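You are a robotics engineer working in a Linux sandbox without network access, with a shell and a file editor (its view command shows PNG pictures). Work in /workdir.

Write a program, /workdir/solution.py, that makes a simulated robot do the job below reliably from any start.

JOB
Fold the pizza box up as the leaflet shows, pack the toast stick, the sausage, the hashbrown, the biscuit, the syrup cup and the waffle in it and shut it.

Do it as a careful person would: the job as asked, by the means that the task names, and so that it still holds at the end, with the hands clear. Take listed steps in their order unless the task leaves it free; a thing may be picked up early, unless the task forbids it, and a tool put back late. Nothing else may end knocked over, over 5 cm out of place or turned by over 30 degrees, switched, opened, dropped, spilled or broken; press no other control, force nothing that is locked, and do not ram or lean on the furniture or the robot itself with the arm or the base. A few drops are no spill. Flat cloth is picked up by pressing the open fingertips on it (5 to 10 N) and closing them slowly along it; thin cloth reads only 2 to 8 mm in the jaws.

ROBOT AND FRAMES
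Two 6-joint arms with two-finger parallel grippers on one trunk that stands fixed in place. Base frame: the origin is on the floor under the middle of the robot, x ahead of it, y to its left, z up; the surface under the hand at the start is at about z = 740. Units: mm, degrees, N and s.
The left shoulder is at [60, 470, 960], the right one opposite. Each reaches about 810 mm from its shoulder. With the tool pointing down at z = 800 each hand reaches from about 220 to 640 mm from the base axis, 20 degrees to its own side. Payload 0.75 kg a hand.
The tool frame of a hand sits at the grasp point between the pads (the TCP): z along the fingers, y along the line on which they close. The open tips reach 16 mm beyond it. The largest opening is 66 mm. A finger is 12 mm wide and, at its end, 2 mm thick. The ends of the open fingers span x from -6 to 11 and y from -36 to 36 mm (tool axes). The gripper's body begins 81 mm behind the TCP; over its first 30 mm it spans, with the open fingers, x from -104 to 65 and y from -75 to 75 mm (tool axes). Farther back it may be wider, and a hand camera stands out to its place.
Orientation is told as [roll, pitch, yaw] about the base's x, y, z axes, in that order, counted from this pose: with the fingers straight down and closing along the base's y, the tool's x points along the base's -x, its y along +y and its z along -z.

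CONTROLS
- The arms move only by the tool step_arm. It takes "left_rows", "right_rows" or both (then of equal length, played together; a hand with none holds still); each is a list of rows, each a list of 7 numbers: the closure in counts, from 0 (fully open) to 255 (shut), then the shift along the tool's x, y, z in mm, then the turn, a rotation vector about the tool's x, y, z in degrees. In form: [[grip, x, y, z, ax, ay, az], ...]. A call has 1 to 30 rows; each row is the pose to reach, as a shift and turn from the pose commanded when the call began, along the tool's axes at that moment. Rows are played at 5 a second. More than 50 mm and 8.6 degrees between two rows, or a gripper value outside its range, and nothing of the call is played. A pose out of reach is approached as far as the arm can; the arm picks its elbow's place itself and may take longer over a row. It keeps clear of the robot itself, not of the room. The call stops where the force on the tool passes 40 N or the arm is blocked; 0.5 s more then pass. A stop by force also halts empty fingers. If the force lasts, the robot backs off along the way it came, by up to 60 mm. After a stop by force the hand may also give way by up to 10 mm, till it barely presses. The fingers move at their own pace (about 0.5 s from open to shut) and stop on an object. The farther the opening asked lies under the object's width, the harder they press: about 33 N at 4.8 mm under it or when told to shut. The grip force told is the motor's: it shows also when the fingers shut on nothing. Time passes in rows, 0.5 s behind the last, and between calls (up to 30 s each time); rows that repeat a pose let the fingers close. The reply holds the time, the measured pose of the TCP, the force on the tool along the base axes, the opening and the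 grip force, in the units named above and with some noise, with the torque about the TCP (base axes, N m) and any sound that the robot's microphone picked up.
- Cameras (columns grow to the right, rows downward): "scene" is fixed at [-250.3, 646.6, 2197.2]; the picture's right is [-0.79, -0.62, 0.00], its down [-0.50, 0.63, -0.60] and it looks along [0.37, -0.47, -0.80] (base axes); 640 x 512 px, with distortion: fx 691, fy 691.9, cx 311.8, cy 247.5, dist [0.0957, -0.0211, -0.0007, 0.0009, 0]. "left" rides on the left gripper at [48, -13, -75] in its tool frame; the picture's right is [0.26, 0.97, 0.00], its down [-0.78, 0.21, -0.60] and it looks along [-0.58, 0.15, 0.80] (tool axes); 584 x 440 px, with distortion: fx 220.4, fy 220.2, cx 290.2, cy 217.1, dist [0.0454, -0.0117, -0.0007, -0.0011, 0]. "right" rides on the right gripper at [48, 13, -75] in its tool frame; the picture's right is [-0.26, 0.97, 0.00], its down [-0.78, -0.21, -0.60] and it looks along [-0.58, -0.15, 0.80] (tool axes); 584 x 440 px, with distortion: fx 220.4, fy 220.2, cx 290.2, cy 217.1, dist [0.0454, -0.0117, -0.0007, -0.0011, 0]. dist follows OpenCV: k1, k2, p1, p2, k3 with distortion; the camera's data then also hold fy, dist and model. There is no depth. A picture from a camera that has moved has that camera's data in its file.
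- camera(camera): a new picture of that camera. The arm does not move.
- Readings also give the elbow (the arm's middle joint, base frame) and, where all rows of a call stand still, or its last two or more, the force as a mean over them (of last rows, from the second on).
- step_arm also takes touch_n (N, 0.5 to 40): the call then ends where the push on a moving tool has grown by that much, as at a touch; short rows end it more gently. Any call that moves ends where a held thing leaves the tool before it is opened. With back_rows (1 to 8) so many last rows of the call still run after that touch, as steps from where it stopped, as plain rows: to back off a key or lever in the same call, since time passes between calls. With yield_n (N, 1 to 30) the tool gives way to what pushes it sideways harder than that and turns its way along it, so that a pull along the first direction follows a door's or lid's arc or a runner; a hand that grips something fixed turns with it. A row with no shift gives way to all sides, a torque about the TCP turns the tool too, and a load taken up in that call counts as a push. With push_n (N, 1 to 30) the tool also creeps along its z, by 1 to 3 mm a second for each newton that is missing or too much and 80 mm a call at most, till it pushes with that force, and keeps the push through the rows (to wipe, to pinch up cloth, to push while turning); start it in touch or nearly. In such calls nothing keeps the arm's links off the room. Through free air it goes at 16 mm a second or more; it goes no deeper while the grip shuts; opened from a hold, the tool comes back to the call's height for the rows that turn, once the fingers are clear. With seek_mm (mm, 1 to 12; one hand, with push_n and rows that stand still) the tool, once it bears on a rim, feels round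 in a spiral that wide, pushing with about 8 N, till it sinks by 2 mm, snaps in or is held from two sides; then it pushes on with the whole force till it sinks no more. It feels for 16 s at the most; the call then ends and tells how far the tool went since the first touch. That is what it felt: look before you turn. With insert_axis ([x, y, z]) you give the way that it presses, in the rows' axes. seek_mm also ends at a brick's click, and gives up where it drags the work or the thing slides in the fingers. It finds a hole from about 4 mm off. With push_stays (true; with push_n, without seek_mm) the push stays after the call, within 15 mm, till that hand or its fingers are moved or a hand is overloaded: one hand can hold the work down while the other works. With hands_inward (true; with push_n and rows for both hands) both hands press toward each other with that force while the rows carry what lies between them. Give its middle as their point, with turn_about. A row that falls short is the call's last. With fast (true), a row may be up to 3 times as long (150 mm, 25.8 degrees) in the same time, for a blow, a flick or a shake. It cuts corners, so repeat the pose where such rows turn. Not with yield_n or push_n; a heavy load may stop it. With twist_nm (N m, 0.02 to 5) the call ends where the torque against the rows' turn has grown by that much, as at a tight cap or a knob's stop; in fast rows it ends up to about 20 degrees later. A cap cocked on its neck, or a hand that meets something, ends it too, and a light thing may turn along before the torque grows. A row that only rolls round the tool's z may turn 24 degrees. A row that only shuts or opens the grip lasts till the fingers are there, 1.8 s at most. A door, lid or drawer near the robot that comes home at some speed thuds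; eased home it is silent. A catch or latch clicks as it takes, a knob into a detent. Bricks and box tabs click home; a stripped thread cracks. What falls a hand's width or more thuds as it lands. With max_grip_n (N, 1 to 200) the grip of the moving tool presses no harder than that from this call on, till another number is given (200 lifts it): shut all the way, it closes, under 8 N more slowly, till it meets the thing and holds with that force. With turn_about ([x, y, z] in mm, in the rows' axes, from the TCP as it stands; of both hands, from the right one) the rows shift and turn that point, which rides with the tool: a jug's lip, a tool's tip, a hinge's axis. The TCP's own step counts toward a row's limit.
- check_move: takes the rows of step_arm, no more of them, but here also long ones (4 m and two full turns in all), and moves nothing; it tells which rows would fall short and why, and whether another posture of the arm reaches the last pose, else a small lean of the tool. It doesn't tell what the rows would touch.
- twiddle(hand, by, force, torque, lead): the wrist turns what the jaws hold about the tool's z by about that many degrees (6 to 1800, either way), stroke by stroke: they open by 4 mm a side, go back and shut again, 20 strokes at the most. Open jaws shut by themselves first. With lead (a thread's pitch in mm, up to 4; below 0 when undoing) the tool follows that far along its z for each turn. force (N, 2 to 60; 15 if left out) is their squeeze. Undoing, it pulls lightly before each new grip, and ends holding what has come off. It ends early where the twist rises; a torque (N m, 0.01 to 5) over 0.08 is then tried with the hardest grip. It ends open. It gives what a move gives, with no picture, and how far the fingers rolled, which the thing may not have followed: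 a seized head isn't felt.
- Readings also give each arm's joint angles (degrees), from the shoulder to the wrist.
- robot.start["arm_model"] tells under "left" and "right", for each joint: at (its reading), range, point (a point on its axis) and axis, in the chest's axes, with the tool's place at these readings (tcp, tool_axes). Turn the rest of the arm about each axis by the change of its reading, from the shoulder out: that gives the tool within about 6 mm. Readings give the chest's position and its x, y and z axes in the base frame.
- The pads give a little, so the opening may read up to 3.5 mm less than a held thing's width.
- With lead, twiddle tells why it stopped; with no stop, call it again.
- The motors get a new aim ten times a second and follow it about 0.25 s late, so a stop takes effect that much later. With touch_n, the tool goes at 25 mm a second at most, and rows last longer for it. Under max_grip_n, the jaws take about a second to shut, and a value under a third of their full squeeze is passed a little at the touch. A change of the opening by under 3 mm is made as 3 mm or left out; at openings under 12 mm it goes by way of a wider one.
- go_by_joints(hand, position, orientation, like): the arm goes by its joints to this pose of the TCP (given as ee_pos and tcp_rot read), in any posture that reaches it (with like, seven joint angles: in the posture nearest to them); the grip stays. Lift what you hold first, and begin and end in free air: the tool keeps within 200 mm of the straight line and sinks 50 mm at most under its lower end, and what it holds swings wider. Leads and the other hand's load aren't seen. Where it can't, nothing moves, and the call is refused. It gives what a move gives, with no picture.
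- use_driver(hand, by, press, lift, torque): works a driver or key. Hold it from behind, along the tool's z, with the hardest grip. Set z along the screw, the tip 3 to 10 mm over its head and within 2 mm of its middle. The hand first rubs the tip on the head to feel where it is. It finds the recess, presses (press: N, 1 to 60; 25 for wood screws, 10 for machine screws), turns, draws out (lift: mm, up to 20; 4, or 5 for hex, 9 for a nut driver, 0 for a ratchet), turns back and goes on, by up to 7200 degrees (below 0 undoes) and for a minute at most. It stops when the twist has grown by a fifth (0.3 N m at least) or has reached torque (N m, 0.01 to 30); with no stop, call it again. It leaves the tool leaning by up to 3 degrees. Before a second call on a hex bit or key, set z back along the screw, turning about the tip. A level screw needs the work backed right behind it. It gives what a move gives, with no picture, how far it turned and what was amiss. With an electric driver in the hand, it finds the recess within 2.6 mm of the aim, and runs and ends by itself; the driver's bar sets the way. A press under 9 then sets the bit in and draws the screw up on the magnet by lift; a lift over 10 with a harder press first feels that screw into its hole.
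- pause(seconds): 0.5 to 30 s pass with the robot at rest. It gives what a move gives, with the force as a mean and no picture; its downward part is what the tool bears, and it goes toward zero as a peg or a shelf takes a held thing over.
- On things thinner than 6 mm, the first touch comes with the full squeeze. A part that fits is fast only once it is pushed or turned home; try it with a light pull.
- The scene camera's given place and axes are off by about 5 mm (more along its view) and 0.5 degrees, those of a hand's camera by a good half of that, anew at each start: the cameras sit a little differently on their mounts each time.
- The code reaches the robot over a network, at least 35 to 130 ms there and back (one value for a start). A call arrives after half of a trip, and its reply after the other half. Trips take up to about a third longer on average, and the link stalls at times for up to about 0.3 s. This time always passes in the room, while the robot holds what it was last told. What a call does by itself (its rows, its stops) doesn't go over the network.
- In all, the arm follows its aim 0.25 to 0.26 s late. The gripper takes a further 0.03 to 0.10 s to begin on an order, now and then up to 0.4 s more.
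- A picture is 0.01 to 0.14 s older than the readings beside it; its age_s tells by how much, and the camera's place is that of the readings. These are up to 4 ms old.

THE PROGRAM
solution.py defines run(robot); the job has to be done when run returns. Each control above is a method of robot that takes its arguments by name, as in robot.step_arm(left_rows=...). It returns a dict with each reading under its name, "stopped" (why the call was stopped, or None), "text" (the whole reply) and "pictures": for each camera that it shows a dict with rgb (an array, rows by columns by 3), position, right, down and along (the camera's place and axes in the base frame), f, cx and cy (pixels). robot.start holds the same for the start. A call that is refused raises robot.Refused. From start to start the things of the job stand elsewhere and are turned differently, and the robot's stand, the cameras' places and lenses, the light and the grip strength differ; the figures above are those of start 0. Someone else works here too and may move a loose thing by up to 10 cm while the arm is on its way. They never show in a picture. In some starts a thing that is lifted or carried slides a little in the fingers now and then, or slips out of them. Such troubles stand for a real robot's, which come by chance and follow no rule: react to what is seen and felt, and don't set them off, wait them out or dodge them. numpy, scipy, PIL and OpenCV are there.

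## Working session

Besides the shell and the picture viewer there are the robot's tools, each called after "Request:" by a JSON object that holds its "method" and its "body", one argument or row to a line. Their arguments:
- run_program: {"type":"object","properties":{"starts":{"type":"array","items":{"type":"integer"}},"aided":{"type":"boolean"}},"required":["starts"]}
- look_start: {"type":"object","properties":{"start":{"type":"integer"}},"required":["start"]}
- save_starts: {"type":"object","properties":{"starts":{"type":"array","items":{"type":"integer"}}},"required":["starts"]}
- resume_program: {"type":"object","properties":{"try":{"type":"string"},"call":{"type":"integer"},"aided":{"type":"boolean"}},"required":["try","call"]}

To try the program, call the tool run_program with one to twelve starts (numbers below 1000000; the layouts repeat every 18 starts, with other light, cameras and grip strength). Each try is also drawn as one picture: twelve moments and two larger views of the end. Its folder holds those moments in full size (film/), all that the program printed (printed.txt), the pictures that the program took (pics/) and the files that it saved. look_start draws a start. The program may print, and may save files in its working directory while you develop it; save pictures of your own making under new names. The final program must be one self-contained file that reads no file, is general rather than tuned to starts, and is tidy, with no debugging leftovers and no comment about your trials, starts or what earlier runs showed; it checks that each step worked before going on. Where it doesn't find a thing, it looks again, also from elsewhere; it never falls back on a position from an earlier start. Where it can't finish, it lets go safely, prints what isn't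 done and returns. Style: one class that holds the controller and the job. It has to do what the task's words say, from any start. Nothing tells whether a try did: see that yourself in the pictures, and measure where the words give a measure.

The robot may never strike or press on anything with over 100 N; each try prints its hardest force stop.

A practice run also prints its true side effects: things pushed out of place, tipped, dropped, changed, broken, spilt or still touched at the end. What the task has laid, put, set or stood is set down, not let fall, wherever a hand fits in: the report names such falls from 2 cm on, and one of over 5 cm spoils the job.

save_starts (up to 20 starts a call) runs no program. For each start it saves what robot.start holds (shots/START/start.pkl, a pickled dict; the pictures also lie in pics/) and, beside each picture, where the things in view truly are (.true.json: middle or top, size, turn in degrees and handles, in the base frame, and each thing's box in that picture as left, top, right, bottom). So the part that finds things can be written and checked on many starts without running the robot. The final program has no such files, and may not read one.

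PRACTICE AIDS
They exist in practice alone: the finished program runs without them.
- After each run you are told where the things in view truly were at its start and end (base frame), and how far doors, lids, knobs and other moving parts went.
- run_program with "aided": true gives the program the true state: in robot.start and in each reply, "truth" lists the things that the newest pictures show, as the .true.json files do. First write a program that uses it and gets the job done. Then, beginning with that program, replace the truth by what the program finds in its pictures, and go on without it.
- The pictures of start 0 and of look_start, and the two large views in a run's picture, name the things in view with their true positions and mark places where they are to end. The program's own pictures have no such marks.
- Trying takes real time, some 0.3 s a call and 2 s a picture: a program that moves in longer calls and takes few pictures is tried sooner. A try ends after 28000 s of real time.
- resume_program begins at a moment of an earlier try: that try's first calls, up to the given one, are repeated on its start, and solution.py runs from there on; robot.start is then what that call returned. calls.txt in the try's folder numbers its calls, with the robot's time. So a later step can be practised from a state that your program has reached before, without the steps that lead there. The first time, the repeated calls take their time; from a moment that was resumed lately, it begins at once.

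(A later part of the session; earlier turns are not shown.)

```bash
cd /workdir; cat lg2.sh; awk -F'[][ ]' '$2>=779' runs/082_start305/log.txt | grep -v NOTE | cut -c1-175 | head -130
```

```text
#!/bin/bash
# lg2.sh rundir from [to] [drop-pattern] [width]
grep -v '^ ' /workdir/runs/$1/log.txt | awk -F'[[ ]' -v a=${2:-0} -v b=${3:-9999} '$2>=a && $2<=b' | sed -E "s/ +/ /g; s/\[ /[/g; s/ \]/]/g; s/, 74[12],/,/; s/, 0\)/)/; s/the commanded pose.*//; s/^\[([0-9]+) [0-9]+s\]/\1/; s/, /,/g; s/ box / /; s/ (${4:-NBE|FBE|FW|NW|flap})=[0-9]+//g; s/ tip \[[^]]*\]//" | cut -c1-${5:-170}
grep -A40 Traceback /workdir/runs/$1/log.txt | grep -E 'line|Error|Failed' | tail -5 | cut -c1-150
[779 1724s] look scene 196/0 d [ 2.1 -1.8 -0.8] back=33~3/nan lid=35~3/nan
[779 1724s] MARK stage7 call 779
[780 1724s] look scene 191/0 d [ 2.1 -1.9 -0.8] 
[780 1724s] spot toast stick scene 1.00 at [ 33.6 292.2  12. ] -78 err [ 6.2 -5.2] 0.0 1 tilt 0 
[780 1724s] spot sausage scene 0.79 at [ 91.  311.5  12. ] -84 err [ 5.5 -4.8] 0.0 0 tilt 0 
[780 1724s] spot hashbrown scene 0.99 at [163.7 357.5  12. ] 8 err [ 4.5 -5.8] 0.0 2 tilt 0 
[780 1724s] spot biscuit scene 1.05 at [177.4 267.9  12. ] -3 err [ 4.2 -6.5] 0.0 3 tilt 0 
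[780 1724s] spot syrup cup scene 1.01 at [259.7 373.4  12. ] -3 err [ 6.5 -4.5] 0.0 3 tilt 0 
[780 1724s] spot waffle scene 1.02 at [264.6 281.8  12. ] 11 err [ 5.5 -5.8] 0.0 0 tilt 0 
[780 1724s] plan 23 toast stick left [180. -32.   0.] [180. -32.   0.] [-52. -41.   3.]
[783 1746s] look left 18/2 d [ 1.2 -1.7 -1.9] back=33~3/39 lid=35~3/30 FBE=92~2/97 NW=98~2/91
[785 1750s] spot toast stick left 0.63 at [ 31.8 283.5  12. ] -81 err [  5. -14.] 0.0 -2 tilt 0 
[793 1764s] gripped toast stick tip [ 32.3 281.4  18.7] err [0.2 0.2 0.5] w 25.6 gf 5.4 F [ 0.3 -0.5 -0.3] box (387, -83, 741, 4, 0) near=90 front=90 top=80 inner=99 NBE=95 FB
[803 1779s] lowered toast stick tip [-50.7 -45.7  13.4] err [ 1.3 -2.4  2.6] w 25.6 gf 5.8 F [-1.5  3.   0.8] box (387, -83, 741, 4, 0) near=90 front=90 top=80 inner=99 NBE=95
[807 1785s] spot toast stick left 0.54 at [-51.7 -57.3   3. ] -87 err [  8.7 -29. ] 0.0 2 tilt 0 
[810 1794s] look scene 201/0 d [ 2.4 -1.9 -0.6] 
[810 1794s] spot toast stick scene 0.98 at [-55.7 -31.8   3. ] 89 err [ 1.8 -4. ] 0.0 -1 tilt 0 
[810 1794s] spot sausage scene 0.80 at [ 92.4 311.3  12. ] -84 err [ 4.2 -4.8] 0.0 0 tilt 0 
[810 1794s] spot hashbrown scene 1.00 at [167.8 356.9  12. ] 8 err [ 5.8 -5.8] 0.0 2 tilt 0 
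[810 1794s] spot biscuit scene 1.05 at [180.  267.3  12. ] -3 err [ 4.2 -6.5] 0.0 3 tilt 0 
[810 1794s] spot syrup cup scene 1.00 at [262.5 371.3  12. ] -3 err [ 6.5 -5.8] 0.0 3 tilt 0 
[810 1794s] spot waffle scene 1.01 at [267.2 280.9  12. ] 11 err [ 5.5 -5.8] 0.0 0 tilt 0 
[810 1794s] plan 54 sausage left [180. -12.   0.] [180. -12.   0.] [-15.9  25.9   3. ]
[812 1811s] spot sausage left 0.83 at [ 89.2 320.2  12. ] -84 err [0.5 4. ] 0.0 0 tilt 0 
[817 1821s] gripped sausage tip [ 89.2 319.3  17.3] err [-0.1  0.2  0.4] w 19.4 gf 5.5 F [-1.8  1.3 -1.1] box (385, -83, 741, 4, 0) near=90 front=90 top=80 inner=99 NBE=95 FBE
[823 1832s] lowered sausage tip [-15.9  25.3   9.4] err [-0.7  0.2  0.1] w 19.4 gf 6.2 F [ 0.1 -0.1  0.1] box (385, -83, 741, 4, 0) near=90 front=90 top=80 inner=99 NBE=95 bac
[827 1837s] spot sausage left 0.95 at [-17.   28.5   3. ] -48 err [5.8 5.5] 0.0 1 tilt 0 
[830 1846s] look scene 199/0 d [ 2.4 -1.9 -0.6] 
[830 1846s] spot sausage scene 1.07 at [-21.3  18.7   3. ] -48 err [ 2.  -4.5] 0.0 1 tilt 0 
[830 1846s] spot hashbrown scene 0.99 at [166.7 356.9  12. ] 8 err [ 4.5 -5.8] 0.0 2 tilt 0 
[830 1846s] spot biscuit scene 1.05 at [180.  265.9  12. ] -3 err [ 4.2 -7.8] 0.0 3 tilt 0 
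[830 1846s] spot syrup cup scene 1.00 at [262.7 371.2  12. ] -3 err [ 6.5 -5.8] 0.0 3 tilt 0 
[830 1846s] spot waffle scene 1.01 at [267.2 279.5  12. ] 11 err [ 5.5 -7. ] 0.0 0 tilt 0 
[830 1846s] plan 13 sausage right [  0. -12.   0.] [  0. -12.   0.] [-12. -49.   3.]
[833 1864s] look right 73/0 d [ 3.8 -0.3 -0.6] back=34~2/39 lid=35~2/30 NW=98~2/91
[833 1864s] spot toast stick right 0.97 at [-54.4 -30.6   3. ] 89 err [ 4.3 -1. ] 0.0 -2 tilt 0 
[835 1869s] spot sausage right 1.19 at [-21.2  21.2   3. ] -48 err [ 3.4 -0.3] 0.0 1 tilt 0 
[843 1883s] gripped sausage tip [-22.2  20.1   6.6] err [-0.3 -2.  -1.3] w 19.4 gf 5.1 F [0.3 0.6 0.1] box (385, -83, 741, 4, 0) near=90 front=90 top=80 inner=99 NBE=95 back=3
[849 1894s] lowered sausage tip [-11.4 -47.7   9.3] err [ 0.6  0.2 -0.1] w 19.4 gf 5.0 F [ 1.6  0.7 -0.4] box (385, -83, 741, 4, 0) near=90 front=90 top=80 inner=99 NBE=95 bac
[853 1899s] spot sausage right 1.12 at [ -8.1 -46.7   3. ] 89 err [ 3.4 -1.4] 0.0 -1 tilt 0 
[856 1908s] look scene 204/0 d [ 2.5 -1.7 -0.6] 
[856 1908s] spot toast stick scene 0.99 at [-58.3 -33.2   3. ] -87 err [ 1.2 -3.2] 0.0 0 tilt 0 
[856 1908s] spot hashbrown scene 0.99 at [166.4 356.8  12. ] 8 err [ 4.5 -5.8] 0.0 2 tilt 0 
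[856 1908s] spot biscuit scene 1.05 at [179.9 267.1  12. ] -3 err [ 4.2 -6.5] 0.0 3 tilt 0 
[856 1908s] spot syrup cup scene 1.01 at [262.4 371.1  12. ] -3 err [ 6.5 -5.8] 0.0 3 tilt 0 
[856 1908s] spot waffle scene 1.03 at [267.  279.4  12. ] 11 err [ 5.5 -7. ] 0.0 0 tilt 0 
[856 1908s] plan 35 toast stick right [ 0.  0. 13.] [0. 0. 0.] [-52. -41.   3.]
[859 1928s] look right 93/4 d [ 3.5 -0.9 -0.6] back=34~2/39 lid=34~2/30 NW=98~2/91
[859 1928s] spot sausage right 1.04 at [ -9.  -45.8   3. ] 89 err [ 2.3 -1.1] 0.0 -1 tilt 0 
[861 1932s] spot toast stick right 0.97 at [-56.9 -32.    3. ] -87 err [ 3.6 -1.2] 0.0 0 tilt 0 
[864 1940s] gripped toast stick tip [-57.2 -31.3  10.4] err [0.4 0.8 0.4] w 28.4 gf 3.7 F [ 1.3  1.4 -0.2] box (385, -83, 741, 4, 0) NFE=90 near=90 front=90 top=80 inner=99 NB
[868 1945s] RETRY pack_next the arm stopped short: stopped in row 7 (right hand): the held thing left the tool; the commanded pose is now the measured one
[873 1956s] look scene 200/5 d [ 2.4 -1.6 -0.6] 
[874 1956s] look scene 208/6 d [ 2.4 -1.7 -0.6] 
[874 1956s] spot toast stick scene 0.99 at [-55.1 -44.6   3. ] -87 err [ 2.  -5.5] 0.0 0 tilt 0 
[874 1956s] spot hashbrown scene 0.99 at [167.9 356.6  12. ] 8 err [ 5.8 -5.8] 0.0 2 tilt 0 
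[874 1956s] spot biscuit scene 1.05 at [180.1 266.9  12. ] -3 err [ 4.2 -6.5] 0.0 3 tilt 0 
[874 1956s] spot syrup cup scene 1.00 at [262.7 370.9  12. ] -3 err [ 6.5 -5.8] 0.0 3 tilt 0 
[874 1956s] spot waffle scene 1.02 at [267.2 279.3  12. ] 11 err [ 5.5 -7. ] 0.0 0 tilt 0 
[874 1956s] plan 28 toast stick right [0. 0. 0.] [0. 0. 0.] [-52. -41.   3.]
[877 1978s] look right 96/0 d [ 3.6 -0.8 -0.6] back=34~2/39 lid=34~2/30 NW=98~2/91
[877 1978s] spot sausage right 1.06 at [ -9.  -45.8   3. ] 89 err [ 2.4 -1.1] 0.0 -1 tilt 0 
[879 1981s] spot toast stick right 0.93 at [-55.  -42.1   3. ] -87 err [ 3.2 -2.2] 0.0 0 tilt 0 
[883 1990s] gripped toast stick tip [-53.7 -41.3   7.7] err [1.3 0.8 0.7] w 25.7 gf 4.6 F [1.2 1.2 0.6] box (382, -83, 741, 4, 0) NFE=90 near=89 front=90 top=80 inner=99 NBE=9
[888 1999s] lowered toast stick tip [-52.3 -41.5   8.3] err [-0.3 -0.5 -0.2] w 25.7 gf 5.1 F [-1.  -1.6  0.4] box (382, -83, 741, 4, 0) NFE=90 near=89 front=90 top=80 inner=99
[892 2004s] spot toast stick right 0.92 at [-49.5 -41.1   3. ] 89 err [ 3.6 -1.9] 0.0 -1 tilt 0 
[895 2013s] look scene 212/0 d [ 2.9 -1.2 -0.1] 
[895 2013s] spot hashbrown scene 1.00 at [173.5 354.3  12. ] 8 err [ 5.8 -5.8] 0.0 2 tilt 0 
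[895 2013s] spot biscuit scene 1.06 at [184.8 263.4  12. ] -3 err [ 4.2 -7.8] 0.0 3 tilt 0 
[895 2013s] spot syrup cup scene 1.01 at [268.4 367.9  12. ] -3 err [ 6.5 -5.8] 0.0 3 tilt 0 
[895 2013s] spot waffle scene 1.04 at [272.1 276.1  12. ] 11 err [ 5.5 -7. ] 0.0 0 tilt 0 
[895 2013s] plan 131 hashbrown left [  0. -22.   0.] [180.  -22.    7.3] [46.6 21.   3. ]
[897 2023s] spot hashbrown left 1.09 at [170.8 369.6  12. ] 8 err [2.  9.2] 0.0 2 tilt 0 
[900 2031s] gripped hashbrown tip [171.8 370.   18.2] err [-0.2  0.3  0.7] w 46.6 gf 3.8 F [-0.5 -0.3  0.4] box (382, -83, 741, 4, 0) NFE=90 front=90 top=80 inner=99 far=89
[908 2046s] lowered hashbrown tip [45.2 22.1 11.8] err [-1.3  1.  -1.4] w 46.6 gf 3.7 F [ 0.9 -2.2 -1.8] box (382, -83, 741, 4, 0) NFE=90 near=89 front=90 top=80 inner=99 back
[912 2051s] spot hashbrown left 0.78 at [45.7 26.1  3. ] 86 err [4.8 6. ] 0.0 0 tilt 0 
[915 2060s] look scene 204/0 d [ 2.7 -1.2  0. ] 
[915 2060s] spot hashbrown scene 1.17 at [42.9 17.5  3. ] 85 err [ 2.2 -2.8] 0.0 0 tilt 0 
[915 2060s] spot biscuit scene 1.05 at [185.4 263.1  12. ] -4 err [ 4.2 -7.8] 0.0 3 tilt 0 
[915 2060s] spot syrup cup scene 1.00 at [269.2 367.5  12. ] -4 err [ 6.5 -5.8] 0.0 3 tilt 0 
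[915 2060s] spot waffle scene 1.03 at [272.8 275.8  12. ] 10 err [ 5.5 -7. ] 0.0 0 tilt 0 
[915 2060s] plan 21 hashbrown right [  0. -12.   0.] [  0. -12.   0.] [ 43. -51.   3.]
[918 2076s] look right 61/0 d [ 4.3 -0.8 -0.3] back=33~2/38 lid=34~2/30
[918 2076s] spot sausage right 1.21 at [ -8.  -45.8   3. ] 89 err [ 3.3 -1.1] 0.0 -1 tilt 0 
[918 2076s] spot toast stick right 0.79 at [-46.9 -28.2   3. ] 89 err [ 3.3 10.9] 0.0 -1 tilt 0 
[920 2081s] spot hashbrown right 1.04 at [43. 20.  3.] 83 err [ 4.  -0.1] 0.0 -3 tilt 0 
[927 2094s] gripped hashbrown tip [43.5 20.2  6.5] err [ 0.4 -0.5 -1.3] w 46.3 gf 4.1 F [-0.3 -0.3  1. ] box (387, -81, 741, 3, 0) near=89 front=90 top=80 inner=99 back=38 FBE
[934 2105s] lowered hashbrown tip [ 42.6 -51.3   8.8] err [-0.4 -1.1 -0.6] w 46.3 gf 4.2 F [ 0.5 -0.2 -0.3] box (387, -81, 741, 3, 0) near=89 top=80 inner=99 NBE=95 back=38 FB
[938 2110s] spot hashbrown right 0.92 at [ 44.3 -49.8   3. ] 89 err [ 2.8 -0.7] 0.0 -1 tilt 0 
[941 2122s] look scene 203/13 d [ 2.6 -1.1 -0.1] 
[941 2122s] spot toast stick scene 0.97 at [-48. -43.   3.] -89 err [ 1.8 -4.5] 0.0 0 tilt 0 
[941 2122s] spot biscuit scene 1.05 at [175.1 265.   12. ] -2 err [ 4.2 -7.8] 0.0 3 tilt 0 
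[941 2122s] spot syrup cup scene 1.00 at [256.8 371.   12. ] -2 err [ 6.5 -5.8] 0.0 3 tilt 0 
[941 2122s] spot waffle scene 1.03 at [262.2 279.4  12. ] 12 err [ 5.5 -7. ] 0.0 0 tilt 0 
[941 2122s] plan 18 biscuit left [315. -12.   0.] [150. -12.   0.] [-53.  53.   3.]
[943 2135s] look left 37/0 d [ 4.4 -1.   0.5] back=33~2/38
[943 2135s] spot sausage left 0.63 at [ -8.5 -37.1   3. ] -87 err [4.2 7.5] 0.0 3 tilt 0 
[943 2135s] spot toast stick left 0.79 at [-47.1 -33.5   3. ] 89 err [4.4 4.7] 0.0 0 tilt 0 
[943 2135s] spot hashbrown left 0.85 at [ 41.2 -43.8   3. ] -87 err [4.2 6.7] 0.0 2 tilt 0 
[945 2143s] spot biscuit left 1.07 at [174.4 277.   12. ] -3 err [1.8 6. ] 0.0 3 tilt 0 
[953 2156s] gripped biscuit tip [174.8 275.3  16.1] err [-0.7 -0.5 -0.7] w 48.2 gf 3.3 F [-1.9  1.  -0.1] box (387, -81, 741, 3, 0) front=90 top=80 inner=99 FBE=94 far=89 FFE=
[960 2169s] lowered biscuit tip [-52.3  49.5   9.4] err [ 1.4 -2.2  0. ] w 47.9 gf 2.1 F [ 2.  -3.4 -0.5] box (386, -80, 741, 4, 0) near=89 front=90 top=80 inner=99 NBE=95 bac
[964 2174s] spot biscuit left 0.75 at [-52.8  55.5   3. ] -3 err [3.3 8.2] 0.0 -5 tilt 0 
[967 2183s] look scene 206/14 d [ 3.  -1.  -0.2] 
[967 2183s] spot sausage scene 1.10 at [ -8.  -48.3   3. ] 89 err [ 2.2 -3.8] 0.0 -1 tilt 0 
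[967 2183s] spot syrup cup scene 1.01 at [266.4 364.3  12. ] -3 err [ 6.5 -5.8] 0.0 3 tilt 0 
[967 2183s] spot waffle scene 1.00 at [270.3 272.6  12. ] 11 err [ 5.5 -7. ] 0.0 0 tilt 0 
[967 2183s] plan 17 syrup cup left [345. -22.   0.] [240. -22.   0.] [-6. 23.  3.]
[970 2196s] look left 47/7 d [6.1 7.8 0.8] 
[970 2196s] spot sausage left 0.95 at [ -3.8 -38.6   3. ] -87 err [5.8 6.2] 0.0 2 tilt 0 
[970 2196s] spot biscuit left 0.48 at [ 43.6 -23.    3. ] -3 err [ 99. -62.] 0.0 -5 tilt 0 
[970 2196s] spot toast stick left 0.62 at [-42.3 -32.2   3. ] 89 err [7. 7.] 0.0 -1 tilt 0 
[970 2196s] spot hashbrown left 0.74 at [ 49.7 -43.4   3. ] 89 err [9.5 8. ] 0.0 -2 tilt 0 
[973 2208s] look scene 198/19 d [ 2.9 -1.  -0.1] 
[973 2208s] spot toast stick scene 0.99 at [-47.7 -43.1   3. ] 89 err [ 2.2 -4.2] 0.0 -1 tilt 0 
[973 2208s] spot sausage scene 1.10 at [ -7.9 -48.3   3. ] 89 err [ 2.2 -3.8] 0.0 -1 tilt 0 
[973 2208s] spot hashbrown scene 1.15 at [ 40.5 -54.1   3. ] -87 err [ 1.  -3.2] 0.0 1 tilt 0 
[973 2208s] spot syrup cup scene 1.01 at [266.7 364.2  12. ] -3 err [ 6.5 -5.8] 0.0 3 tilt 0 
[973 2208s] spot waffle scene 1.01 at [270.5 272.4  12. ] 11 err [ 5.5 -7. ] 0.0 0 tilt 0 
[973 2208s] plan 12 toast stick right [0. 0. 0.] [0. 0. 0.] [-52. -41.   3.]
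[976 2228s] look right 68/0 d [ 3.3  0.1 -0. ] back=33~2/37 lid=34~2/30 NW=98~2/91
[976 2228s] spot biscuit right 0.97 at [-47.1  43.4   3. ] -3 err [ 4.3 -0.9] 0.0 -5 tilt 0 
[976 2228s] spot hashbrown right 1.07 at [ 44.  -51.9   3. ] 89 err [4.8 0.3] 0.0 -2 tilt 0 
[978 2232s] spot toast stick right 0.95 at [-46.4 -42.    3. ] 89 err [ 4. -2.] 0.0 -1 tilt 0 
[984 2244s] gripped toast stick tip [-46.7 -41.5   6.7] err [-0.4  0.5 -0.3] w 25.7 gf 4.4 F [-0.9 -0.  -0.3] box (383, -78, 741, 4, 0) NFE=90 near=89 front=90 top=80 inner=99
[991 2254s] lowered toast stick tip [-52.7 -41.5   8.3] err [-0.7 -0.5 -0.2] w 25.7 gf 4.8 F [-1.1 -2.3 -0.2] box (383, -78, 741, 4, 0) NFE=90 near=89 front=90 top=80 inner=99
[995 2260s] spot toast stick right 0.92 at [-49.6 -42.4   3. ] 89 err [ 3.8 -1.7] 0.0 -2 tilt 0 
[998 2268s] look scene 205/0 d [ 3.2 -2.  -0.1] 
[998 2268s] spot sausage scene 1.08 at [ -5.7 -48.5   3. ] 89 err [ 2.8 -4.8] 0.0 0 tilt 0 
[998 2268s] spot biscuit scene 1.06 at [-49.8  40.9   3. ] -3 err [ 1.8 -5.5] 0.0 -5 tilt 0 
```

```bash
cd /workdir; awk -F'[][ ]' '$2>=998' runs/082_start305/log.txt | grep -E 'plan|look|RETRY|spot (sausage|toast)' | sed -E 's/ +/ /g; s/tilt 0//' | cut -c1-120 | head -70
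```

```text
[998 2268s] look scene 205/0 d [ 3.2 -2. -0.1] 
[998 2268s] spot sausage scene 1.08 at [ -5.7 -48.5 3. ] 89 err [ 2.8 -4.8] 0.0 0  
[998 2268s] plan 15 sausage right [0. 0. 0.] [0. 0. 0.] [-12. -49. 3.]
[1001 2285s] look right 69/1 d [ 4.2 -2.2 -0.3] back=32~2/37 lid=34~2/30 NW=98~2/91
[1001 2285s] spot toast stick right 0.97 at [-50.2 -40.6 3. ] 89 err [ 3.7 -1. ] 0.0 -2  
[1003 2290s] spot sausage right 1.12 at [ -5.4 -44.8 3. ] 89 err [ 3.7 -1.2] 0.0 0  
[1021 2319s] spot sausage right 1.04 at [ -8.2 -48. 3. ] 89 err [ 4.1 -1.6] 0.0 -2  
[1024 2330s] look scene 195/0 d [ 3.3 -2. -0.1] 
[1024 2330s] plan 16 syrup cup left [345. -22. 0.] [225. -22. 0.] [-6. 23. 3.]
[1027 2341s] look left 39/9 d [5.5 6.4 0.8] 
[1027 2341s] spot sausage left 1.01 at [ -6.6 -42.1 3. ] -87 err [6.6 6.5] 0.0 1  
[1027 2341s] spot toast stick left 0.68 at [-46.1 -33.2 3. ] 89 err [6.6 6.8] 0.0 -2  
[1030 2353s] look scene 223/19 d [ 3.5 -3.6 -0.1] 
[1030 2353s] spot sausage scene 1.07 at [-11.9 -49.7 3. ] 89 err [ 2. -3.] 0.0 -2  
[1030 2353s] plan 82 sausage right [ 0. 0. 13.] [0. 0. 0.] [-12. -49. 3.]
[1033 2372s] look right 70/0 d [ 4.2 -1.6 -0.1] back=33~2/37 lid=34~2/30 NW=98~2/91
[1033 2372s] spot toast stick right 0.99 at [-49.2 -41.7 3. ] 89 err [ 4.9 -1.6] 0.0 -2  
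[1035 2376s] spot sausage right 1.13 at [-10.7 -49.8 3. ] 89 err [ 4. -1.] 0.0 -2  
[1051 2402s] spot sausage right 1.05 at [ -8.3 -50.5 3. ] 89 err [ 4.3 -1.6] 0.0 -2  
[1054 2413s] look scene 203/1 d [ 3.3 -1.9 -0.1] 
[1054 2413s] plan 7 biscuit right [135. -12. 0.] [ 45. -12. 0.] [-53. 53. 3.]
[1057 2426s] look right 55/0 d [ 3.6 0.2 -0.2] back=32~2/37
[1057 2426s] spot sausage right 0.22 at [-82.2 -10.8 3. ] 26 err [-72.7 34.9] 0.0 -65  
[1057 2426s] spot toast stick right 0.24 at [-27.1 25.6 3. ] 32 err [21.8 68.9] 0.0 -59  
[1083 2473s] look scene 204/0 d [ 3.6 -2.7 -0.9] 
[1083 2473s] plan 15 syrup cup left [345. -22. 0.] [195. -22. 0.] [-6. 23. 3.]
[1086 2483s] look left 38/8 d [5.8 3.9 0.1] 
[1086 2483s] spot sausage left 1.05 at [ -6.1 -43.5 3. ] -87 err [5.8 5.5] 0.0 2  
[1086 2483s] spot toast stick left 0.70 at [-46.8 -32.5 3. ] 89 err [5.6 6.3] 0.0 -1  
[1089 2495s] look scene 214/20 d [ 3.6 -3.5 -0.9] 
[1089 2495s] spot sausage scene 1.07 at [-10.2 -52.6 3. ] 89 err [ 2.2 -4.5] 0.0 -1  
[1089 2495s] plan 47 sausage right [0. 0. 0.] [0. 0. 0.] [-12. -49. 3.]
[1092 2512s] look right 74/10 d [ 4.3 -1.5 -0.9] back=32~2/36 lid=34~2/30 NW=98~2/91
[1092 2512s] spot toast stick right 0.98 at [-49.8 -41.1 3. ] 89 err [ 3.8 -1.3] 0.0 -1  
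[1094 2516s] spot sausage right 1.05 at [ -8.9 -51.4 3. ] 89 err [ 4.2 -1.3] 0.0 -1  
[1107 2539s] spot sausage right 1.06 at [ -9.6 -50.4 3. ] 89 err [ 2.5 -2.4] 0.0 -1  
[1110 2550s] look scene 213/6 d [ 3.6 -2.2 -0.9] 
[1110 2550s] plan 15 syrup cup left [345. -22. 0.] [195. -22. 0.] [-6. 23. 3.]
[1113 2561s] look left 38/10 d [5.2 4.3 0. ] 
[1113 2561s] spot sausage left 1.07 at [ -6. -42.2 3. ] 89 err [4.8 5.3] 0.0 -1  
[1113 2561s] spot toast stick left 0.71 at [-48.1 -32.5 3. ] 89 err [4.3 6.8] 0.0 -1  
[1116 2573s] look scene 216/20 d [ 3.6 -2.2 -0.9] 
[1116 2573s] spot sausage scene 1.07 at [-10.1 -51.4 3. ] 89 err [ 1.2 -4. ] 0.0 -1  
[1116 2573s] plan 30 sausage right [0. 0. 0.] [0. 0. 0.] [-12. -49. 3.]
[1119 2590s] look right 65/0 d [ 4.6 -2.6 -1. ] back=32~2/36 lid=34~2/30 NW=98~2/91
[1119 2590s] spot toast stick right 1.01 at [-49.8 -41.2 3. ] 89 err [ 4.1 -2.4] 0.0 -1  
[1121 2594s] spot sausage right 1.10 at [ -8.7 -48.9 3. ] 89 err [ 3.5 -1.9] 0.0 -1  
[1135 2618s] spot sausage right 1.06 at [ -9.5 -49.1 3. ] 89 err [ 3.8 -2.2] 0.0 -1  
[1138 2627s] look scene 205/6 d [ 3.7 -2. -0.9] 
[1138 2627s] plan 15 syrup cup left [345. -22. 0.] [195. -22. 0.] [-6. 23. 3.]
[1141 2638s] look left 35/9 d [5.6 3.4 0.3] 
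[1141 2638s] spot sausage left 1.03 at [ -6. -42.2 3. ] -87 err [6. 5.5] 0.0 2  
[1141 2638s] spot toast stick left 0.70 at [-46.8 -32.5 3. ] 89 err [5.7 7. ] 0.0 -1  
[1144 2649s] look scene 215/19 d [ 3.6 -1.9 -0.9] 
[1144 2649s] spot sausage scene 1.07 at [-10.2 -51.7 3. ] 89 err [ 2.2 -4. ] 0.0 -1  
[1144 2649s] plan 46 sausage right [0. 0. 0.] [0. 0. 0.] [-12. -49. 3.]
[1147 2666s] look right 61/0 d [ 4.7 -2.1 -1. ] back=31~2/36 lid=34~2/30 NW=98~2/91
[1147 2666s] spot toast stick right 1.02 at [-49.7 -41.2 3. ] -89 err [ 4.2 -1.8] 0.0 -1  
[1149 2671s] spot sausage right 1.11 at [-10. -49.2 3. ] -89 err [ 3.2 -1.7] 0.0 -1  
[1162 2694s] spot sausage right 1.05 at [ -9.4 -47.9 3. ] -89 err [ 3.8 -0.4] 0.0 -1  
[1165 2703s] look scene 208/6 d [ 3.7 -1.9 -0.9] 
[1165 2703s] plan 15 syrup cup left [345. -22. 0.] [195. -22. 0.] [-6. 23. 3.]
[1168 2714s] look left 39/9 d [ 5.9 4.4 -0.1] 
[1168 2714s] spot sausage left 1.02 at [ -6.1 -42.2 3. ] 89 err [5.9 5.6] 0.0 -1  
[1168 2714s] spot toast stick left 0.67 at [-46.9 -33.7 3. ] 89 err [5.7 5.9] 0.0 -1  
```

```bash
cd /workdir; awk -F'[][ ]' '$2>=688' runs/082_start288/log.txt | grep -E 'plan|RETRY|look (left|right)' | sed -E 's/ +/ /g; s/tilt 0//' | cut -c1-110 | head -80; grep -n "PACKING" src/a_head.py; sed -n '/^PACKING/,/^$/p;/^THINGS/,/^$/p' src/a_head.py
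```

```text
[689 1496s] plan 13 toast stick right [ 0. -12. 0.] [ 0. -12. 0.] [-52. -41. 3.]
[691 1515s] look right 77/0 d [-0.7 -3. -0. ] top=83~0/78 back=39~2/35 lid=25~2/31 FBE=92~2/96 NBE=92~4/97
[711 1555s] plan 17 sausage right [ 0. -22. 0.] [ 0. -22. 0.] [-12. -49. 3.]
[714 1571s] look right 67/0 d [-0.5 -3. 0. ] back=39~2/35 lid=25~2/31 FBE=92~2/96 NBE=92~4/95
[738 1617s] plan 53 hashbrown left [0. 0. 0.] [180. 0. 0.] [ 1.8 215.6 12. ]
[759 1668s] plan 11 hashbrown right [ 0. -12. 0.] [ 0. -12. 0.] [ 43. -51. 3.]
[762 1683s] look right 68/0 d [-0.4 -2. -0.1] top=83~0/78 back=40~2/35 lid=24~2/31 FBE=92~2/96 NBE=92~4/95
[788 1732s] plan 14 biscuit right [ 60. -12. 0.] [ 45. -12. 0.] [-53. 53. 3.]
[791 1747s] look right 55/0 d [-0.5 0.7 0.1] top=83~0/78 inner=97~0/101 back=40~2/35
[818 1800s] plan 28 syrup cup left [165. 40. 0.] [30. 40. 0.] [-6. 23. 3.]
[821 1813s] look left 83/0 d [-0.8 0.8 0.4] top=83~0/78 inner=97~0/101
[837 1846s] RETRY pack_next the arm stopped short: out of reach
[843 1859s] plan 4 syrup cup right [90. 0. 0.] [15. 0. 0.] [-6. 23. 3.]
[846 1872s] look right 43/0 d [-0.4 0.9 0.1] top=83~0/78 inner=97~0/101
[866 1915s] plan 42 waffle right [ 0. -32. 0.] [270. -32. 0.] [51. 40. 3.]
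[869 1926s] look right 41/0 d [-0.8 2.1 0.2] top=83~0/78 inner=97~0/101 back=40~2/35
[894 1986s] look left 91/2 d [-1.9 2. 0.1] top=83~0/78 inner=97~0/101 back=39~2/35 NBE=92~2/89
[900 2010s] look left 93/0 d [-1.8 2.1 0.1] top=83~0/78 inner=97~0/101 back=39~1/35 NBE=92~2/89
[906 2033s] look left 88/0 d [-1.9 2.3 0.1] top=83~0/78 inner=97~0/101 back=39~1/35 NBE=92~2/89
[912 2058s] look left 91/0 d [-1.8 4. 0. ] top=83~0/78 inner=97~0/101 back=38~2/35 NBE=92~2/89
[918 2082s] look left 93/0 d [-2. 4.1 0. ] top=83~0/78 inner=97~0/101 NBE=92~2/89
[924 2106s] look left 92/0 d [-2. 2.4 0.1] top=83~0/78 inner=97~0/101 back=38~1/35 NBE=92~2/89
[930 2130s] look left 96/0 d [-1.5 4.1 0.1] top=83~0/78 inner=97~0/101 back=38~1/35 NBE=92~2/89
[936 2155s] look left 86/0 d [-1.7 4. 0. ] top=83~0/78 inner=97~0/101 back=38~2/35 NBE=92~2/89
[942 2179s] look left 96/0 d [-1.7 4.2 0. ] top=83~0/78 inner=97~0/101 NBE=92~2/89
[948 2203s] look left 95/0 d [-1.9 4.2 0.1] top=83~0/78 inner=97~0/101 NBE=92~2/89
[954 2227s] look left 91/0 d [-1.8 4.2 0. ] top=83~0/78 inner=97~0/101 NBE=92~2/89
[960 2251s] look left 94/0 d [-1.8 4.2 0.1] top=83~0/78 inner=97~0/101 NBE=92~2/89
[966 2275s] look left 90/0 d [-2. 4.3 0.1] top=83~0/78 inner=97~0/101 NBE=92~2/89
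[972 2300s] look left 90/0 d [-1.7 4.1 0.1] top=83~0/78 inner=97~0/101 NBE=92~2/89
[978 2323s] look left 93/0 d [-2. 4.1 0. ] top=83~0/78 inner=97~0/101 NBE=92~2/89
[984 2347s] look left 95/0 d [-1.9 4. 0.1] top=83~0/78 inner=97~0/101 NBE=92~2/89
[990 2370s] look left 83/0 d [-1.9 4.1 0.1] top=83~0/78 inner=97~0/101 NBE=92~2/89
[996 2394s] look left 97/0 d [-1.8 4.3 0.1] top=83~0/78 inner=97~0/101 back=38~1/35 NBE=92~2/89
[1002 2417s] look left 92/0 d [-1.9 4.2 0.1] top=83~0/78 inner=97~0/101 NBE=92~2/89
[1008 2441s] look left 94/0 d [-2. 4. 0.1] top=83~0/78 inner=97~0/101 NBE=92~2/89
[1014 2464s] look left 95/0 d [-1.7 4.2 0.1] top=83~0/78 inner=97~0/101 NBE=92~2/89
[1020 2487s] look left 94/0 d [-2. 4.1 0.1] top=83~0/78 inner=97~0/101 NBE=92~2/89
[1026 2511s] look left 82/1 d [-1.7 2.6 0.1] top=83~0/78 inner=97~0/101 back=38~2/35 NBE=92~2/89
[1032 2535s] look left 91/0 d [-1.8 4.2 0.1] top=83~0/78 inner=97~0/101 NBE=92~2/89
[1038 2558s] look left 92/0 d [-1.8 4.1 0.1] top=83~0/78 inner=97~0/101 NBE=92~2/89
[1044 2581s] look left 89/0 d [-1.8 4.1 0.1] top=83~0/78 inner=97~0/101 NBE=92~2/89
[1050 2604s] look left 96/0 d [-2. 4.2 0.1] top=83~0/78 inner=97~0/101 back=38~1/35 NBE=92~2/89
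[1056 2628s] look left 92/0 d [-2. 4.1 0.1] top=83~0/78 inner=97~0/101 NBE=92~2/89
[1062 2651s] look left 89/0 d [-1.7 4.4 0. ] top=83~0/78 inner=97~0/101 NBE=92~2/89
[1068 2675s] look left 93/0 d [-1.9 4.3 0.1] top=83~0/78 inner=97~0/101 NBE=92~2/89
[1074 2698s] look left 92/0 d [-1.8 4.2 0.1] top=83~0/78 inner=97~0/101 NBE=92~2/89
[1080 2721s] look left 97/0 d [-1.9 4.1 0.1] top=83~0/78 inner=97~0/101 NBE=92~2/89
[1086 2744s] look left 88/0 d [-2. 4.1 0.1] top=83~0/78 inner=97~0/101 NBE=92~2/89
[1092 2767s] look left 90/0 d [-1.9 4.3 0.1] top=83~0/78 inner=97~0/101 NBE=92~2/89
[1098 2790s] look left 96/0 d [-2.1 2.2 0.1] top=83~0/78 inner=97~0/101 NBE=92~2/89
[1104 2814s] look left 95/0 d [-1.9 4.1 0.1] top=83~0/78 inner=97~0/101 NBE=92~2/89
[1110 2836s] look left 89/0 d [-2.1 4.1 0.1] top=83~0/78 inner=97~0/101 NBE=92~2/89
[1116 2860s] look left 94/0 d [-1.6 2.5 0.1] top=83~0/78 inner=97~0/101 NBE=92~2/89
[1122 2883s] look left 91/0 d [-1.9 4. 0.1] top=83~0/78 inner=97~0/101 NBE=92~2/89
[1128 2906s] look left 96/0 d [-2. 4.1 0.1] top=83~0/78 inner=97~0/101 NBE=92~2/89
[1134 2930s] look left 92/0 d [-1.7 4.1 0.1] top=83~0/78 inner=97~0/101 NBE=92~2/89
[1140 2953s] look left 94/0 d [-1.6 4.3 0.1] top=83~0/78 inner=97~0/101 NBE=92~2/89
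[1146 2976s] look left 91/0 d [-1.9 4.3 0.1] top=83~0/78 inner=97~0/101 NBE=92~2/89
[1152 2999s] look left 87/0 d [-2.1 4.4 0.1] top=83~0/78 inner=97~0/101 NBE=92~2/89
[1158 3022s] look left 92/0 d [-2.1 4.2 0.1] top=83~0/78 inner=97~0/101 NBE=92~2/89
[1164 3045s] look left 88/0 d [-1.8 4.2 0.1] top=83~0/78 inner=97~0/101 NBE=92~2/89
[1170 3069s] look left 89/0 d [-2.1 3.9 0.1] top=83~0/78 inner=97~0/101 NBE=92~2/89
[1176 3092s] look left 89/0 d [-1.9 4.2 0.1] top=83~0/78 inner=97~0/101 NBE=92~2/89
[1182 3116s] look left 91/0 d [-1.6 4.3 0.1] top=83~0/78 inner=97~0/101 NBE=92~2/89
[1188 3139s] look left 85/0 d [-2. 4.3 0.2] top=83~0/78 inner=97~0/101 NBE=92~2/89
[1194 3162s] look left 95/0 d [-1.9 4.2 0.2] top=83~0/78 inner=97~0/101 NBE=92~2/89
[1200 3185s] look left 92/0 d [-1.9 4.2 0.1] top=83~0/78 inner=97~0/101 NBE=92~2/89
[1206 3209s] look left 92/0 d [-1.9 4.2 0.1] top=83~0/78 inner=97~0/101 NBE=92~2/89
[1212 3232s] look left 87/0 d [-1.8 4.2 0.1] top=83~0/78 inner=97~0/101 NBE=92~2/89
[1218 3256s] look left 94/0 d [-2.1 4.2 0.1] top=83~0/78 inner=97~0/101 NBE=92~2/89
[1224 3280s] look left 88/0 d [-2.1 4.2 0.1] top=83~0/78 inner=97~0/101 NBE=92~2/89
[1230 3303s] look left 87/0 d [-2.1 4.4 0.1] top=83~0/78 inner=97~0/101 NBE=92~2/89
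[1236 3326s] look left 92/0 d [-1.9 4.3 0.1] top=83~0/78 inner=97~0/101 NBE=92~2/89
[1242 3350s] look left 93/0 d [-1.8 4. 0.1] top=83~0/78 inner=97~0/101 NBE=92~2/89
[1248 3373s] look left 95/0 d [-1.9 4.4 0.1] top=83~0/78 inner=97~0/101 NBE=92~2/89
[1254 3397s] look left 89/0 d [-2. 4. 0.1] top=83~0/78 inner=97~0/101 NBE=92~2/89
115:PACKING = {"toast stick": (-52, -41), "sausage": (-12, -49), "hashbrown": (43, -51),
THINGS = {
    "board": Thing((190, 300, 12), 0, (0.01, -0.15, -0.68), 0.03, (0, 0.12, 0.3), 12),
    "toast stick": Thing((99, 27, 20), 3, (-0.02, 0.3, 0.32), 0.09, (0,), 18),
    "sausage": Thing((85, 20, 20), 9, (0.23, -0.03, -0.5), 0.07, (0, 0.1), 12),
    "hashbrown": Thing((80, 48, 17), 14, (0.01, 0.33, 0.27), 0.04, (0,), 13),
    "biscuit": Thing((51, 51, 24), 25.5, (-0.12, -0.03, 0.46), 0.03, (0,), 21),
    "syrup cup": Thing((46, 46, 22), 23, (0.25, 1.0, 0.0), 0.06, (0, 0.2, 0.6), 21),
    "waffle": Thing((55, 55, 17), 2, (0.03, 0.25, 0.0), 0.14, (0,), 16),
}
POCKET = 12.7  # the pitch of the waffle's pockets
EDGE_STEP = np.array([0.016, 0.028, 0.056])  # changes of redness, yellowness and brightness per mm that make an edge
VIVID = np.array([0.24, 0.5, 9])  # stronger tints than these count alike
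# Where the foods go in the box, lengthwise along its y. This leaves room for the fingers, the wings and the flap.
PACKING = {"toast stick": (-52, -41), "sausage": (-12, -49), "hashbrown": (43, -51),
PACKING = {"toast stick": (-52, -41), "sausage": (-12, -49), "hashbrown": (43, -51),
           "biscuit": (-53, 53), "syrup cup": (-6, 23), "waffle": (51, 40)}
           "biscuit": (-53, 53), "syrup cup": (-6, 23), "waffle": (51, 40)}
CARRY = TABLE + 74  # the fingertips' height at which a food passes over the walls
CARRY = TABLE + 74  # the fingertips' height at which a food passes over the walls
```

```bash
cd /workdir; awk -F'[][ ]' '$2>=690 && $2<=870' runs/082_start296/log.txt | grep -v -E 'NOTE|spot (hash|bisc|syr|waf)' | sed -E 's/ +/ /g; s/tilt 0//; s/ (NFE|FFE|near|far|front|top|inner|NW|FW|flap)=[0-9]+( |$)/ /g; s/ (NFE|FFE|near|far|front|top|inner|NW|FW|flap)=[0-9]+( |$)/ /g' | cut -c1-190 | head -70; awk -F'[][ ]' '$2>=886 && $2<=900' runs/082_start288/log.txt | grep spot | sed -E 's/ +/ /g' | cut -c1-120
```

```text
[691 1392s] look right 92/0 d [-0.4 -6.8 -0.1] flap=64~2/66 FBE=82~2/78
[693 1395s] look right 64/0 d [-0.3 -6.6 -0.1] FBE=82~2/78
[693 1395s] crease flap 0 -1 0 34 64
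[693 1395s] MARK flap call 693
[693 1395s] MARK stage6 call 693
[693 1395s] place [-84. 24. 30.] 177 156 now 297 room 18
[699 1411s] look right 156/0 d [ 0.5 -5.7 -0.6] top=83~0/78 inner=97~0/101 FBE=82~2/78
[699 1411s] place [0. 0. 0.] 152 152 now 152 room 19
[700 1415s] pin tray (1, (0, 98, 58), 45, 0)
[708 1433s] behind ear tip [-100.1 -88.9 13.2] err [-0.7 0.3 1.2] w 64.2 gf 0.2 F [-0.8 0.4 0.8] box (363, -224, 741, 11, 0) inner=101 NBE=84 
[709 1436s] tucked tip [-94.7 -61.4 12.2] err [ 0.6 -1.7 0.2] w 25.0 gf 0.2 F [ 1.5 -0.8 -1.9] box (363, -224, 741, 11, 0) inner=101 NBE=162 
[712 1455s] ear free tip [-94.4 -83.2 71.8] err [-0.4 -0.6 -0.2] w 65.8 gf 0.0 F [ 1. 0.2 -0.8] box (363, -225, 741, 11, 0) inner=101 NBE=98 
[715 1463s] behind ear tip [ 99.2 -90.8 11.3] err [-0.2 -1.5 -0.7] w 65.8 gf 0.1 F [-1.1 0.5 0.1] box (363, -225, 741, 11, 0) top=78 FBE=78 
[716 1465s] tucked tip [ 93.8 -62.2 12.4] err [-1.5 -2.5 0.4] w 26.3 gf 0.4 F [-1.1 -0.9 -0.6] box (363, -225, 741, 11, 0) top=78 FBE=158 
[719 1485s] ear free tip [ 93.2 -82.3 72.2] err [-0.8 0.2 0.2] w 65.5 gf 0.0 F [ 1. 0.3 -0.4] box (363, -225, 741, 11, 0) top=78 FBE=96 
[719 1485s] wing (-1, -1, -262) 0.5817301106934423
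[725 1496s] wing held tip [ -89.8 -262.2 21.7] err [ 0.7 -0.2 -0.3] w 2.3 gf 14.0 F [-1. 0.5 -0.1] box (363, -225, 742, 11, 0) inner=101 
[742 1552s] lowered tip [ -91.3 -162.4 142.6] err [-0.8 0.8 -1.1] w 2.3 gf 13.8 F [ 1.4 -1.5 1.4] box (363, -225, 741, 11, 0) inner=101 lid=28 
[743 1554s] let go tip [ -92.1 -161.3 142.1] err [-1.6 1.9 -1.5] w 30.4 gf 0.0 F [-0. -0.2 0. ] box (363, -225, 741, 11, 0) inner=101 lid=29 
[744 1556s] lid free tip [ -90.2 -132.7 205.4] err [-3.3 3.1 -2.5] w 30.4 gf 0.0 F [1.3 0.9 0. ] box (363, -225, 741, 11, 0) inner=101 lid=29 
[750 1571s] look scene 69/1 d [ 10.8 -55.9 3.7] back=31~4/nan lid=39~4/29 NW=96~2/92
[750 1571s] MARK stage7 call 750
[751 1571s] look scene 64/1 d [ 11.1 -56.4 3.6] lid=39~3/29 NW=96~2/92
[751 1571s] spot toast stick scene 0.42 at [ 16.9 248.9 12. ] -41 err [ 7.5 -9.2] 0.0 -3  
[751 1571s] spot sausage scene 0.73 at [ 47. 309.5 12. ] -47 err [ 3.2 -2. ] 0.0 -4  
[754 1593s] spot toast stick left 0.26 at [197.1 -21.8 0. ] -47 err [ 250.3 -225.6] -12.0 -9  
[756 1596s] spot toast stick left 0.34 at [ 15.3 251.9 12. ] -38 err [ 5.2 -6.8] 0.0 0  
[758 1599s] spot toast stick left 0.91 at [ 15.8 254.4 12. ] -38 err [ 5. -4.2] 0.0 0  
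[758 1599s] plan 0 toast stick right [0. 0. 0.] [0. 0. 0.] [-52. -41. 3.]
[761 1611s] look right 20/13 d [ 13. -62.7 0. ] lid=39~3/29 FBE=92~2/96 NBE=92~4/97 NW=96~2/92
[763 1615s] spot toast stick right 0.96 at [ 11.8 254.1 12. ] -38 err [ 1.2 -5.5] 0.0 0  
[767 1624s] gripped toast stick tip [ 11.6 254.2 15.4] err [-0.2 0.1 -0.6] w 25.7 gf 4.3 F [-0.4 0. -0.5] box (355, -220, 741, 13, 0) inner=101 FBE=96 back=30 NBE=97 
[772 1634s] lowered toast stick tip [-53.1 -41.4 8.5] err [-1.1 -0.4 -0. ] w 26.0 gf 3.9 F [-1.9 -0.6 0.6] box (353, -221, 741, 13, 0) FBE=96 lid=24 NBE=138 
[776 1639s] spot toast stick right 0.96 at [-54.5 -45.5 3. ] 84 err [-2.1 -5.2] 0.0 -1  
[778 1646s] look scene 45/63 d [ 16.4 -63. 2.2] lid=39~3/23 NW=96~2/92
[779 1646s] look scene 39/5 d [ 25.1 -4.1 -17.1] lid=40~3/23 NW=96~2/92
[781 1651s] look scene 32/11 d [ 18.7 -10.8 -13.1] back=30~4/1 lid=39~3/23 FBE=92~2/96 NW=96~2/92
[783 1656s] look scene 38/4 d [ 24.9 -3.6 -17.3] top=83~0/78 inner=97~0/101 back=31~3/1 FBE=92~2/96 NBE=92~4/130 NW=96~2/92
[785 1660s] look right 18/24 d [ 3.7 -48.7 -7.4] back=32~2/1 lid=40~3/23 FBE=92~2/96 NBE=92~4/130 NW=96~2/92
[785 1660s] look scene 39/5 d [ 25.1 -4.1 -17.1] back=31~3/1 lid=40~3/23 FBE=92~2/96 NBE=92~4/130 NW=96~2/92
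[785 1660s] look scene 32/11 d [ 18.7 -10.8 -13.1] back=30~4/1 lid=39~3/23 FBE=92~2/96 NBE=92~4/130 NW=96~2/92
[785 1660s] look scene 38/4 d [ 24.9 -3.6 -17.3] back=31~3/1 lid=40~3/23 FBE=92~2/96 NBE=92~4/130 NW=96~2/92
[785 1660s] look right 18/24 d [ 3.7 -48.7 -7.4] back=32~2/1 lid=40~3/23 FBE=92~2/96 NBE=92~4/130 NW=96~2/92
[785 1660s] RETRY pack_next the box can't be found
[789 1673s] look scene 60/4 d [ 32.8 -1.1 -23.1] lid=39~3/23 NW=96~2/92
[791 1677s] look scene 52/3 d [ 32.1 0.5 -23.3] back=31~3/1 lid=39~3/23 FBE=92~2/96 NW=96~2/92
[793 1682s] look scene 53/4 d [ 31.5 -0.5 -22.9] top=83~0/78 inner=97~0/101 back=31~3/1 lid=39~3/23 FBE=92~2/96 NBE=92~4/130 NW=96~2/92
[795 1686s] look right 20/6 d [ -9.2 3. -12.7] back=31~3/1 lid=39~3/23 FBE=92~2/96 NBE=92~4/130 NW=96~2/92
[795 1686s] look scene 60/4 d [ 32.8 -1.1 -23.1] back=31~3/1 lid=39~3/23 FBE=92~2/96 NBE=92~4/130 NW=96~2/92
[797 1693s] look scene 58/10 d [ 32.4 -0.5 -23.1] lid=39~3/23 NW=96~2/92
[798 1693s] look scene 56/8 d [ 32. 4.3 -23.5] lid=39~3/23 NW=96~2/92
[800 1698s] look scene 57/8 d [ 32.3 2. -23.4] back=31~3/1 lid=39~3/23 FBE=92~2/96 NW=96~2/92
[802 1703s] look scene 53/7 d [ 32.2 3.4 -23.5] top=83~0/78 inner=97~0/101 back=31~3/1 lid=39~3/23 FBE=92~2/96 NBE=92~4/130 NW=96~2/92
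[804 1706s] look right 19/63 d [ 3.2 -17.4 -10.1] back=31~3/1 lid=39~2/23 FBE=92~2/96 NBE=92~3/130 NW=96~2/92
[804 1706s] look scene 56/8 d [ 32. 4.3 -23.5] back=31~3/1 lid=39~3/23 FBE=92~2/96 NBE=92~4/130 NW=96~2/92
[804 1706s] look scene 57/8 d [ 32.3 2. -23.4] back=31~3/1 lid=39~3/23 FBE=92~2/96 NBE=92~4/130 NW=96~2/92
[804 1706s] look scene 53/7 d [ 32.2 3.4 -23.5] back=31~3/1 lid=39~3/23 FBE=92~2/96 NBE=92~4/130 NW=96~2/92
[804 1706s] look right 19/63 d [ 3.2 -17.4 -10.1] back=31~3/1 lid=39~2/23 FBE=92~2/96 NBE=92~3/130 NW=96~2/92
[804 1706s] RETRY pack_next the box can't be found
[808 1721s] look scene 54/8 d [ 31.4 4.7 -23.2] lid=39~3/23 NW=96~2/92
[810 1725s] look scene 60/8 d [ 31.9 1.6 -23.2] back=31~3/1 lid=39~3/23 FBE=92~2/96 NW=96~2/92
[812 1730s] look scene 50/7 d [ 31.8 3.3 -23.4] top=83~0/78 inner=97~0/101 back=31~3/1 lid=39~3/23 FBE=92~2/96 NBE=92~4/130 NW=96~2/92
[814 1734s] look right 13/61 d [ 1.3 -13. -10.2] top=83~0/78 back=31~3/1 FBE=92~2/96 NBE=92~4/130 NW=96~2/92
[814 1734s] look scene 54/8 d [ 31.4 4.7 -23.2] top=83~0/78 back=31~3/1 FBE=92~2/96 NBE=92~4/130 NW=96~2/92
[814 1734s] look scene 60/8 d [ 31.9 1.6 -23.2] top=83~0/78 back=31~3/1 FBE=92~2/96 NBE=92~4/130 NW=96~2/92
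[816 1742s] look scene 58/9 d [ 32.2 1.4 -23.2] lid=39~2/23 NW=96~2/92
[816 1742s] spot sausage scene 0.79 at [-83.6 238.6 12. ] -22 err [ 3.2 -2. ] 0.0 -4  
[816 1742s] plan 6 sausage right [0. 0. 0.] [0. 0. 0.] [-12. -49. 3.]
[818 1757s] look right 4/74 d [ 29.8 2.7 -23.4] top=83~0/78 inner=97~0/101 back=31~3/1 FBE=92~2/96 NBE=92~4/130
[818 1757s] spot toast stick right 0.34 at [-62.8 -88.8 3. ] -16 err [-31.3 38.1] 0.0 53  
[889 1968s] spot waffle right 0.77 at [51.1 41.2 3. ] 0 err [-0.1 0.2] 0.0 2 tilt 0 
[894 1986s] spot toast stick left 0.96 at [-56.4 -42.4 3. ] 86 err [-1.1 3.5] 0.0 0 tilt 0 
[894 1986s] spot sausage left 1.09 at [ -8.9 -55. 3. ] -87 err [-1.6 1. ] 0.0 2 tilt 0 
[894 1986s] spot hashbrown left 1.14 at [ 46.1 -55.1 3. ] -87 err [-1.6 -2. ] 0.0 1 tilt 0 
[894 1986s] spot biscuit left 0.51 at [-48.7 38.9 3. ] 0 err [ 4.4 -9.2] 0.0 4 tilt 0 
[894 1986s] spot syrup cup left 1.06 at [-4.9 22.5 3. ] 0 err [-1.9 0.5] 0.0 -7 tilt 0 
[894 1986s] spot waffle left 1.09 at [52.6 39.9 3. ] 2 err [-2.4 1. ] 0.0 2 tilt 0 
[897 2000s] spot biscuit scene 1.06 at [-55.9 45.7 3. ] 0 err [-1.2 -2.8] 0.0 4 tilt 0 
[900 2010s] spot toast stick left 0.93 at [-56.3 -41.2 3. ] 86 err [-1.1 4.9] 0.0 0 tilt 0 
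[900 2010s] spot sausage left 1.07 at [ -8.8 -55. 3. ] -87 err [-1.6 1.1] 0.0 2 tilt 0 
[900 2010s] spot hashbrown left 1.15 at [ 46.2 -55.1 3. ] -87 err [-1.6 -1.9] 0.0 1 tilt 0 
[900 2010s] spot biscuit left 0.58 at [-50. 41.3 3. ] 0 err [ 3.2 -6.6] 0.0 4 tilt 0 
[900 2010s] spot syrup cup left 1.05 at [-5. 22.5 3. ] 0 err [-1.8 0.6] 0.0 -7 tilt 0 
[900 2010s] spot waffle left 1.09 at [52.5 39.9 3. ] 2 err [-2.3 1.1] 0.0 2 tilt 0 
```

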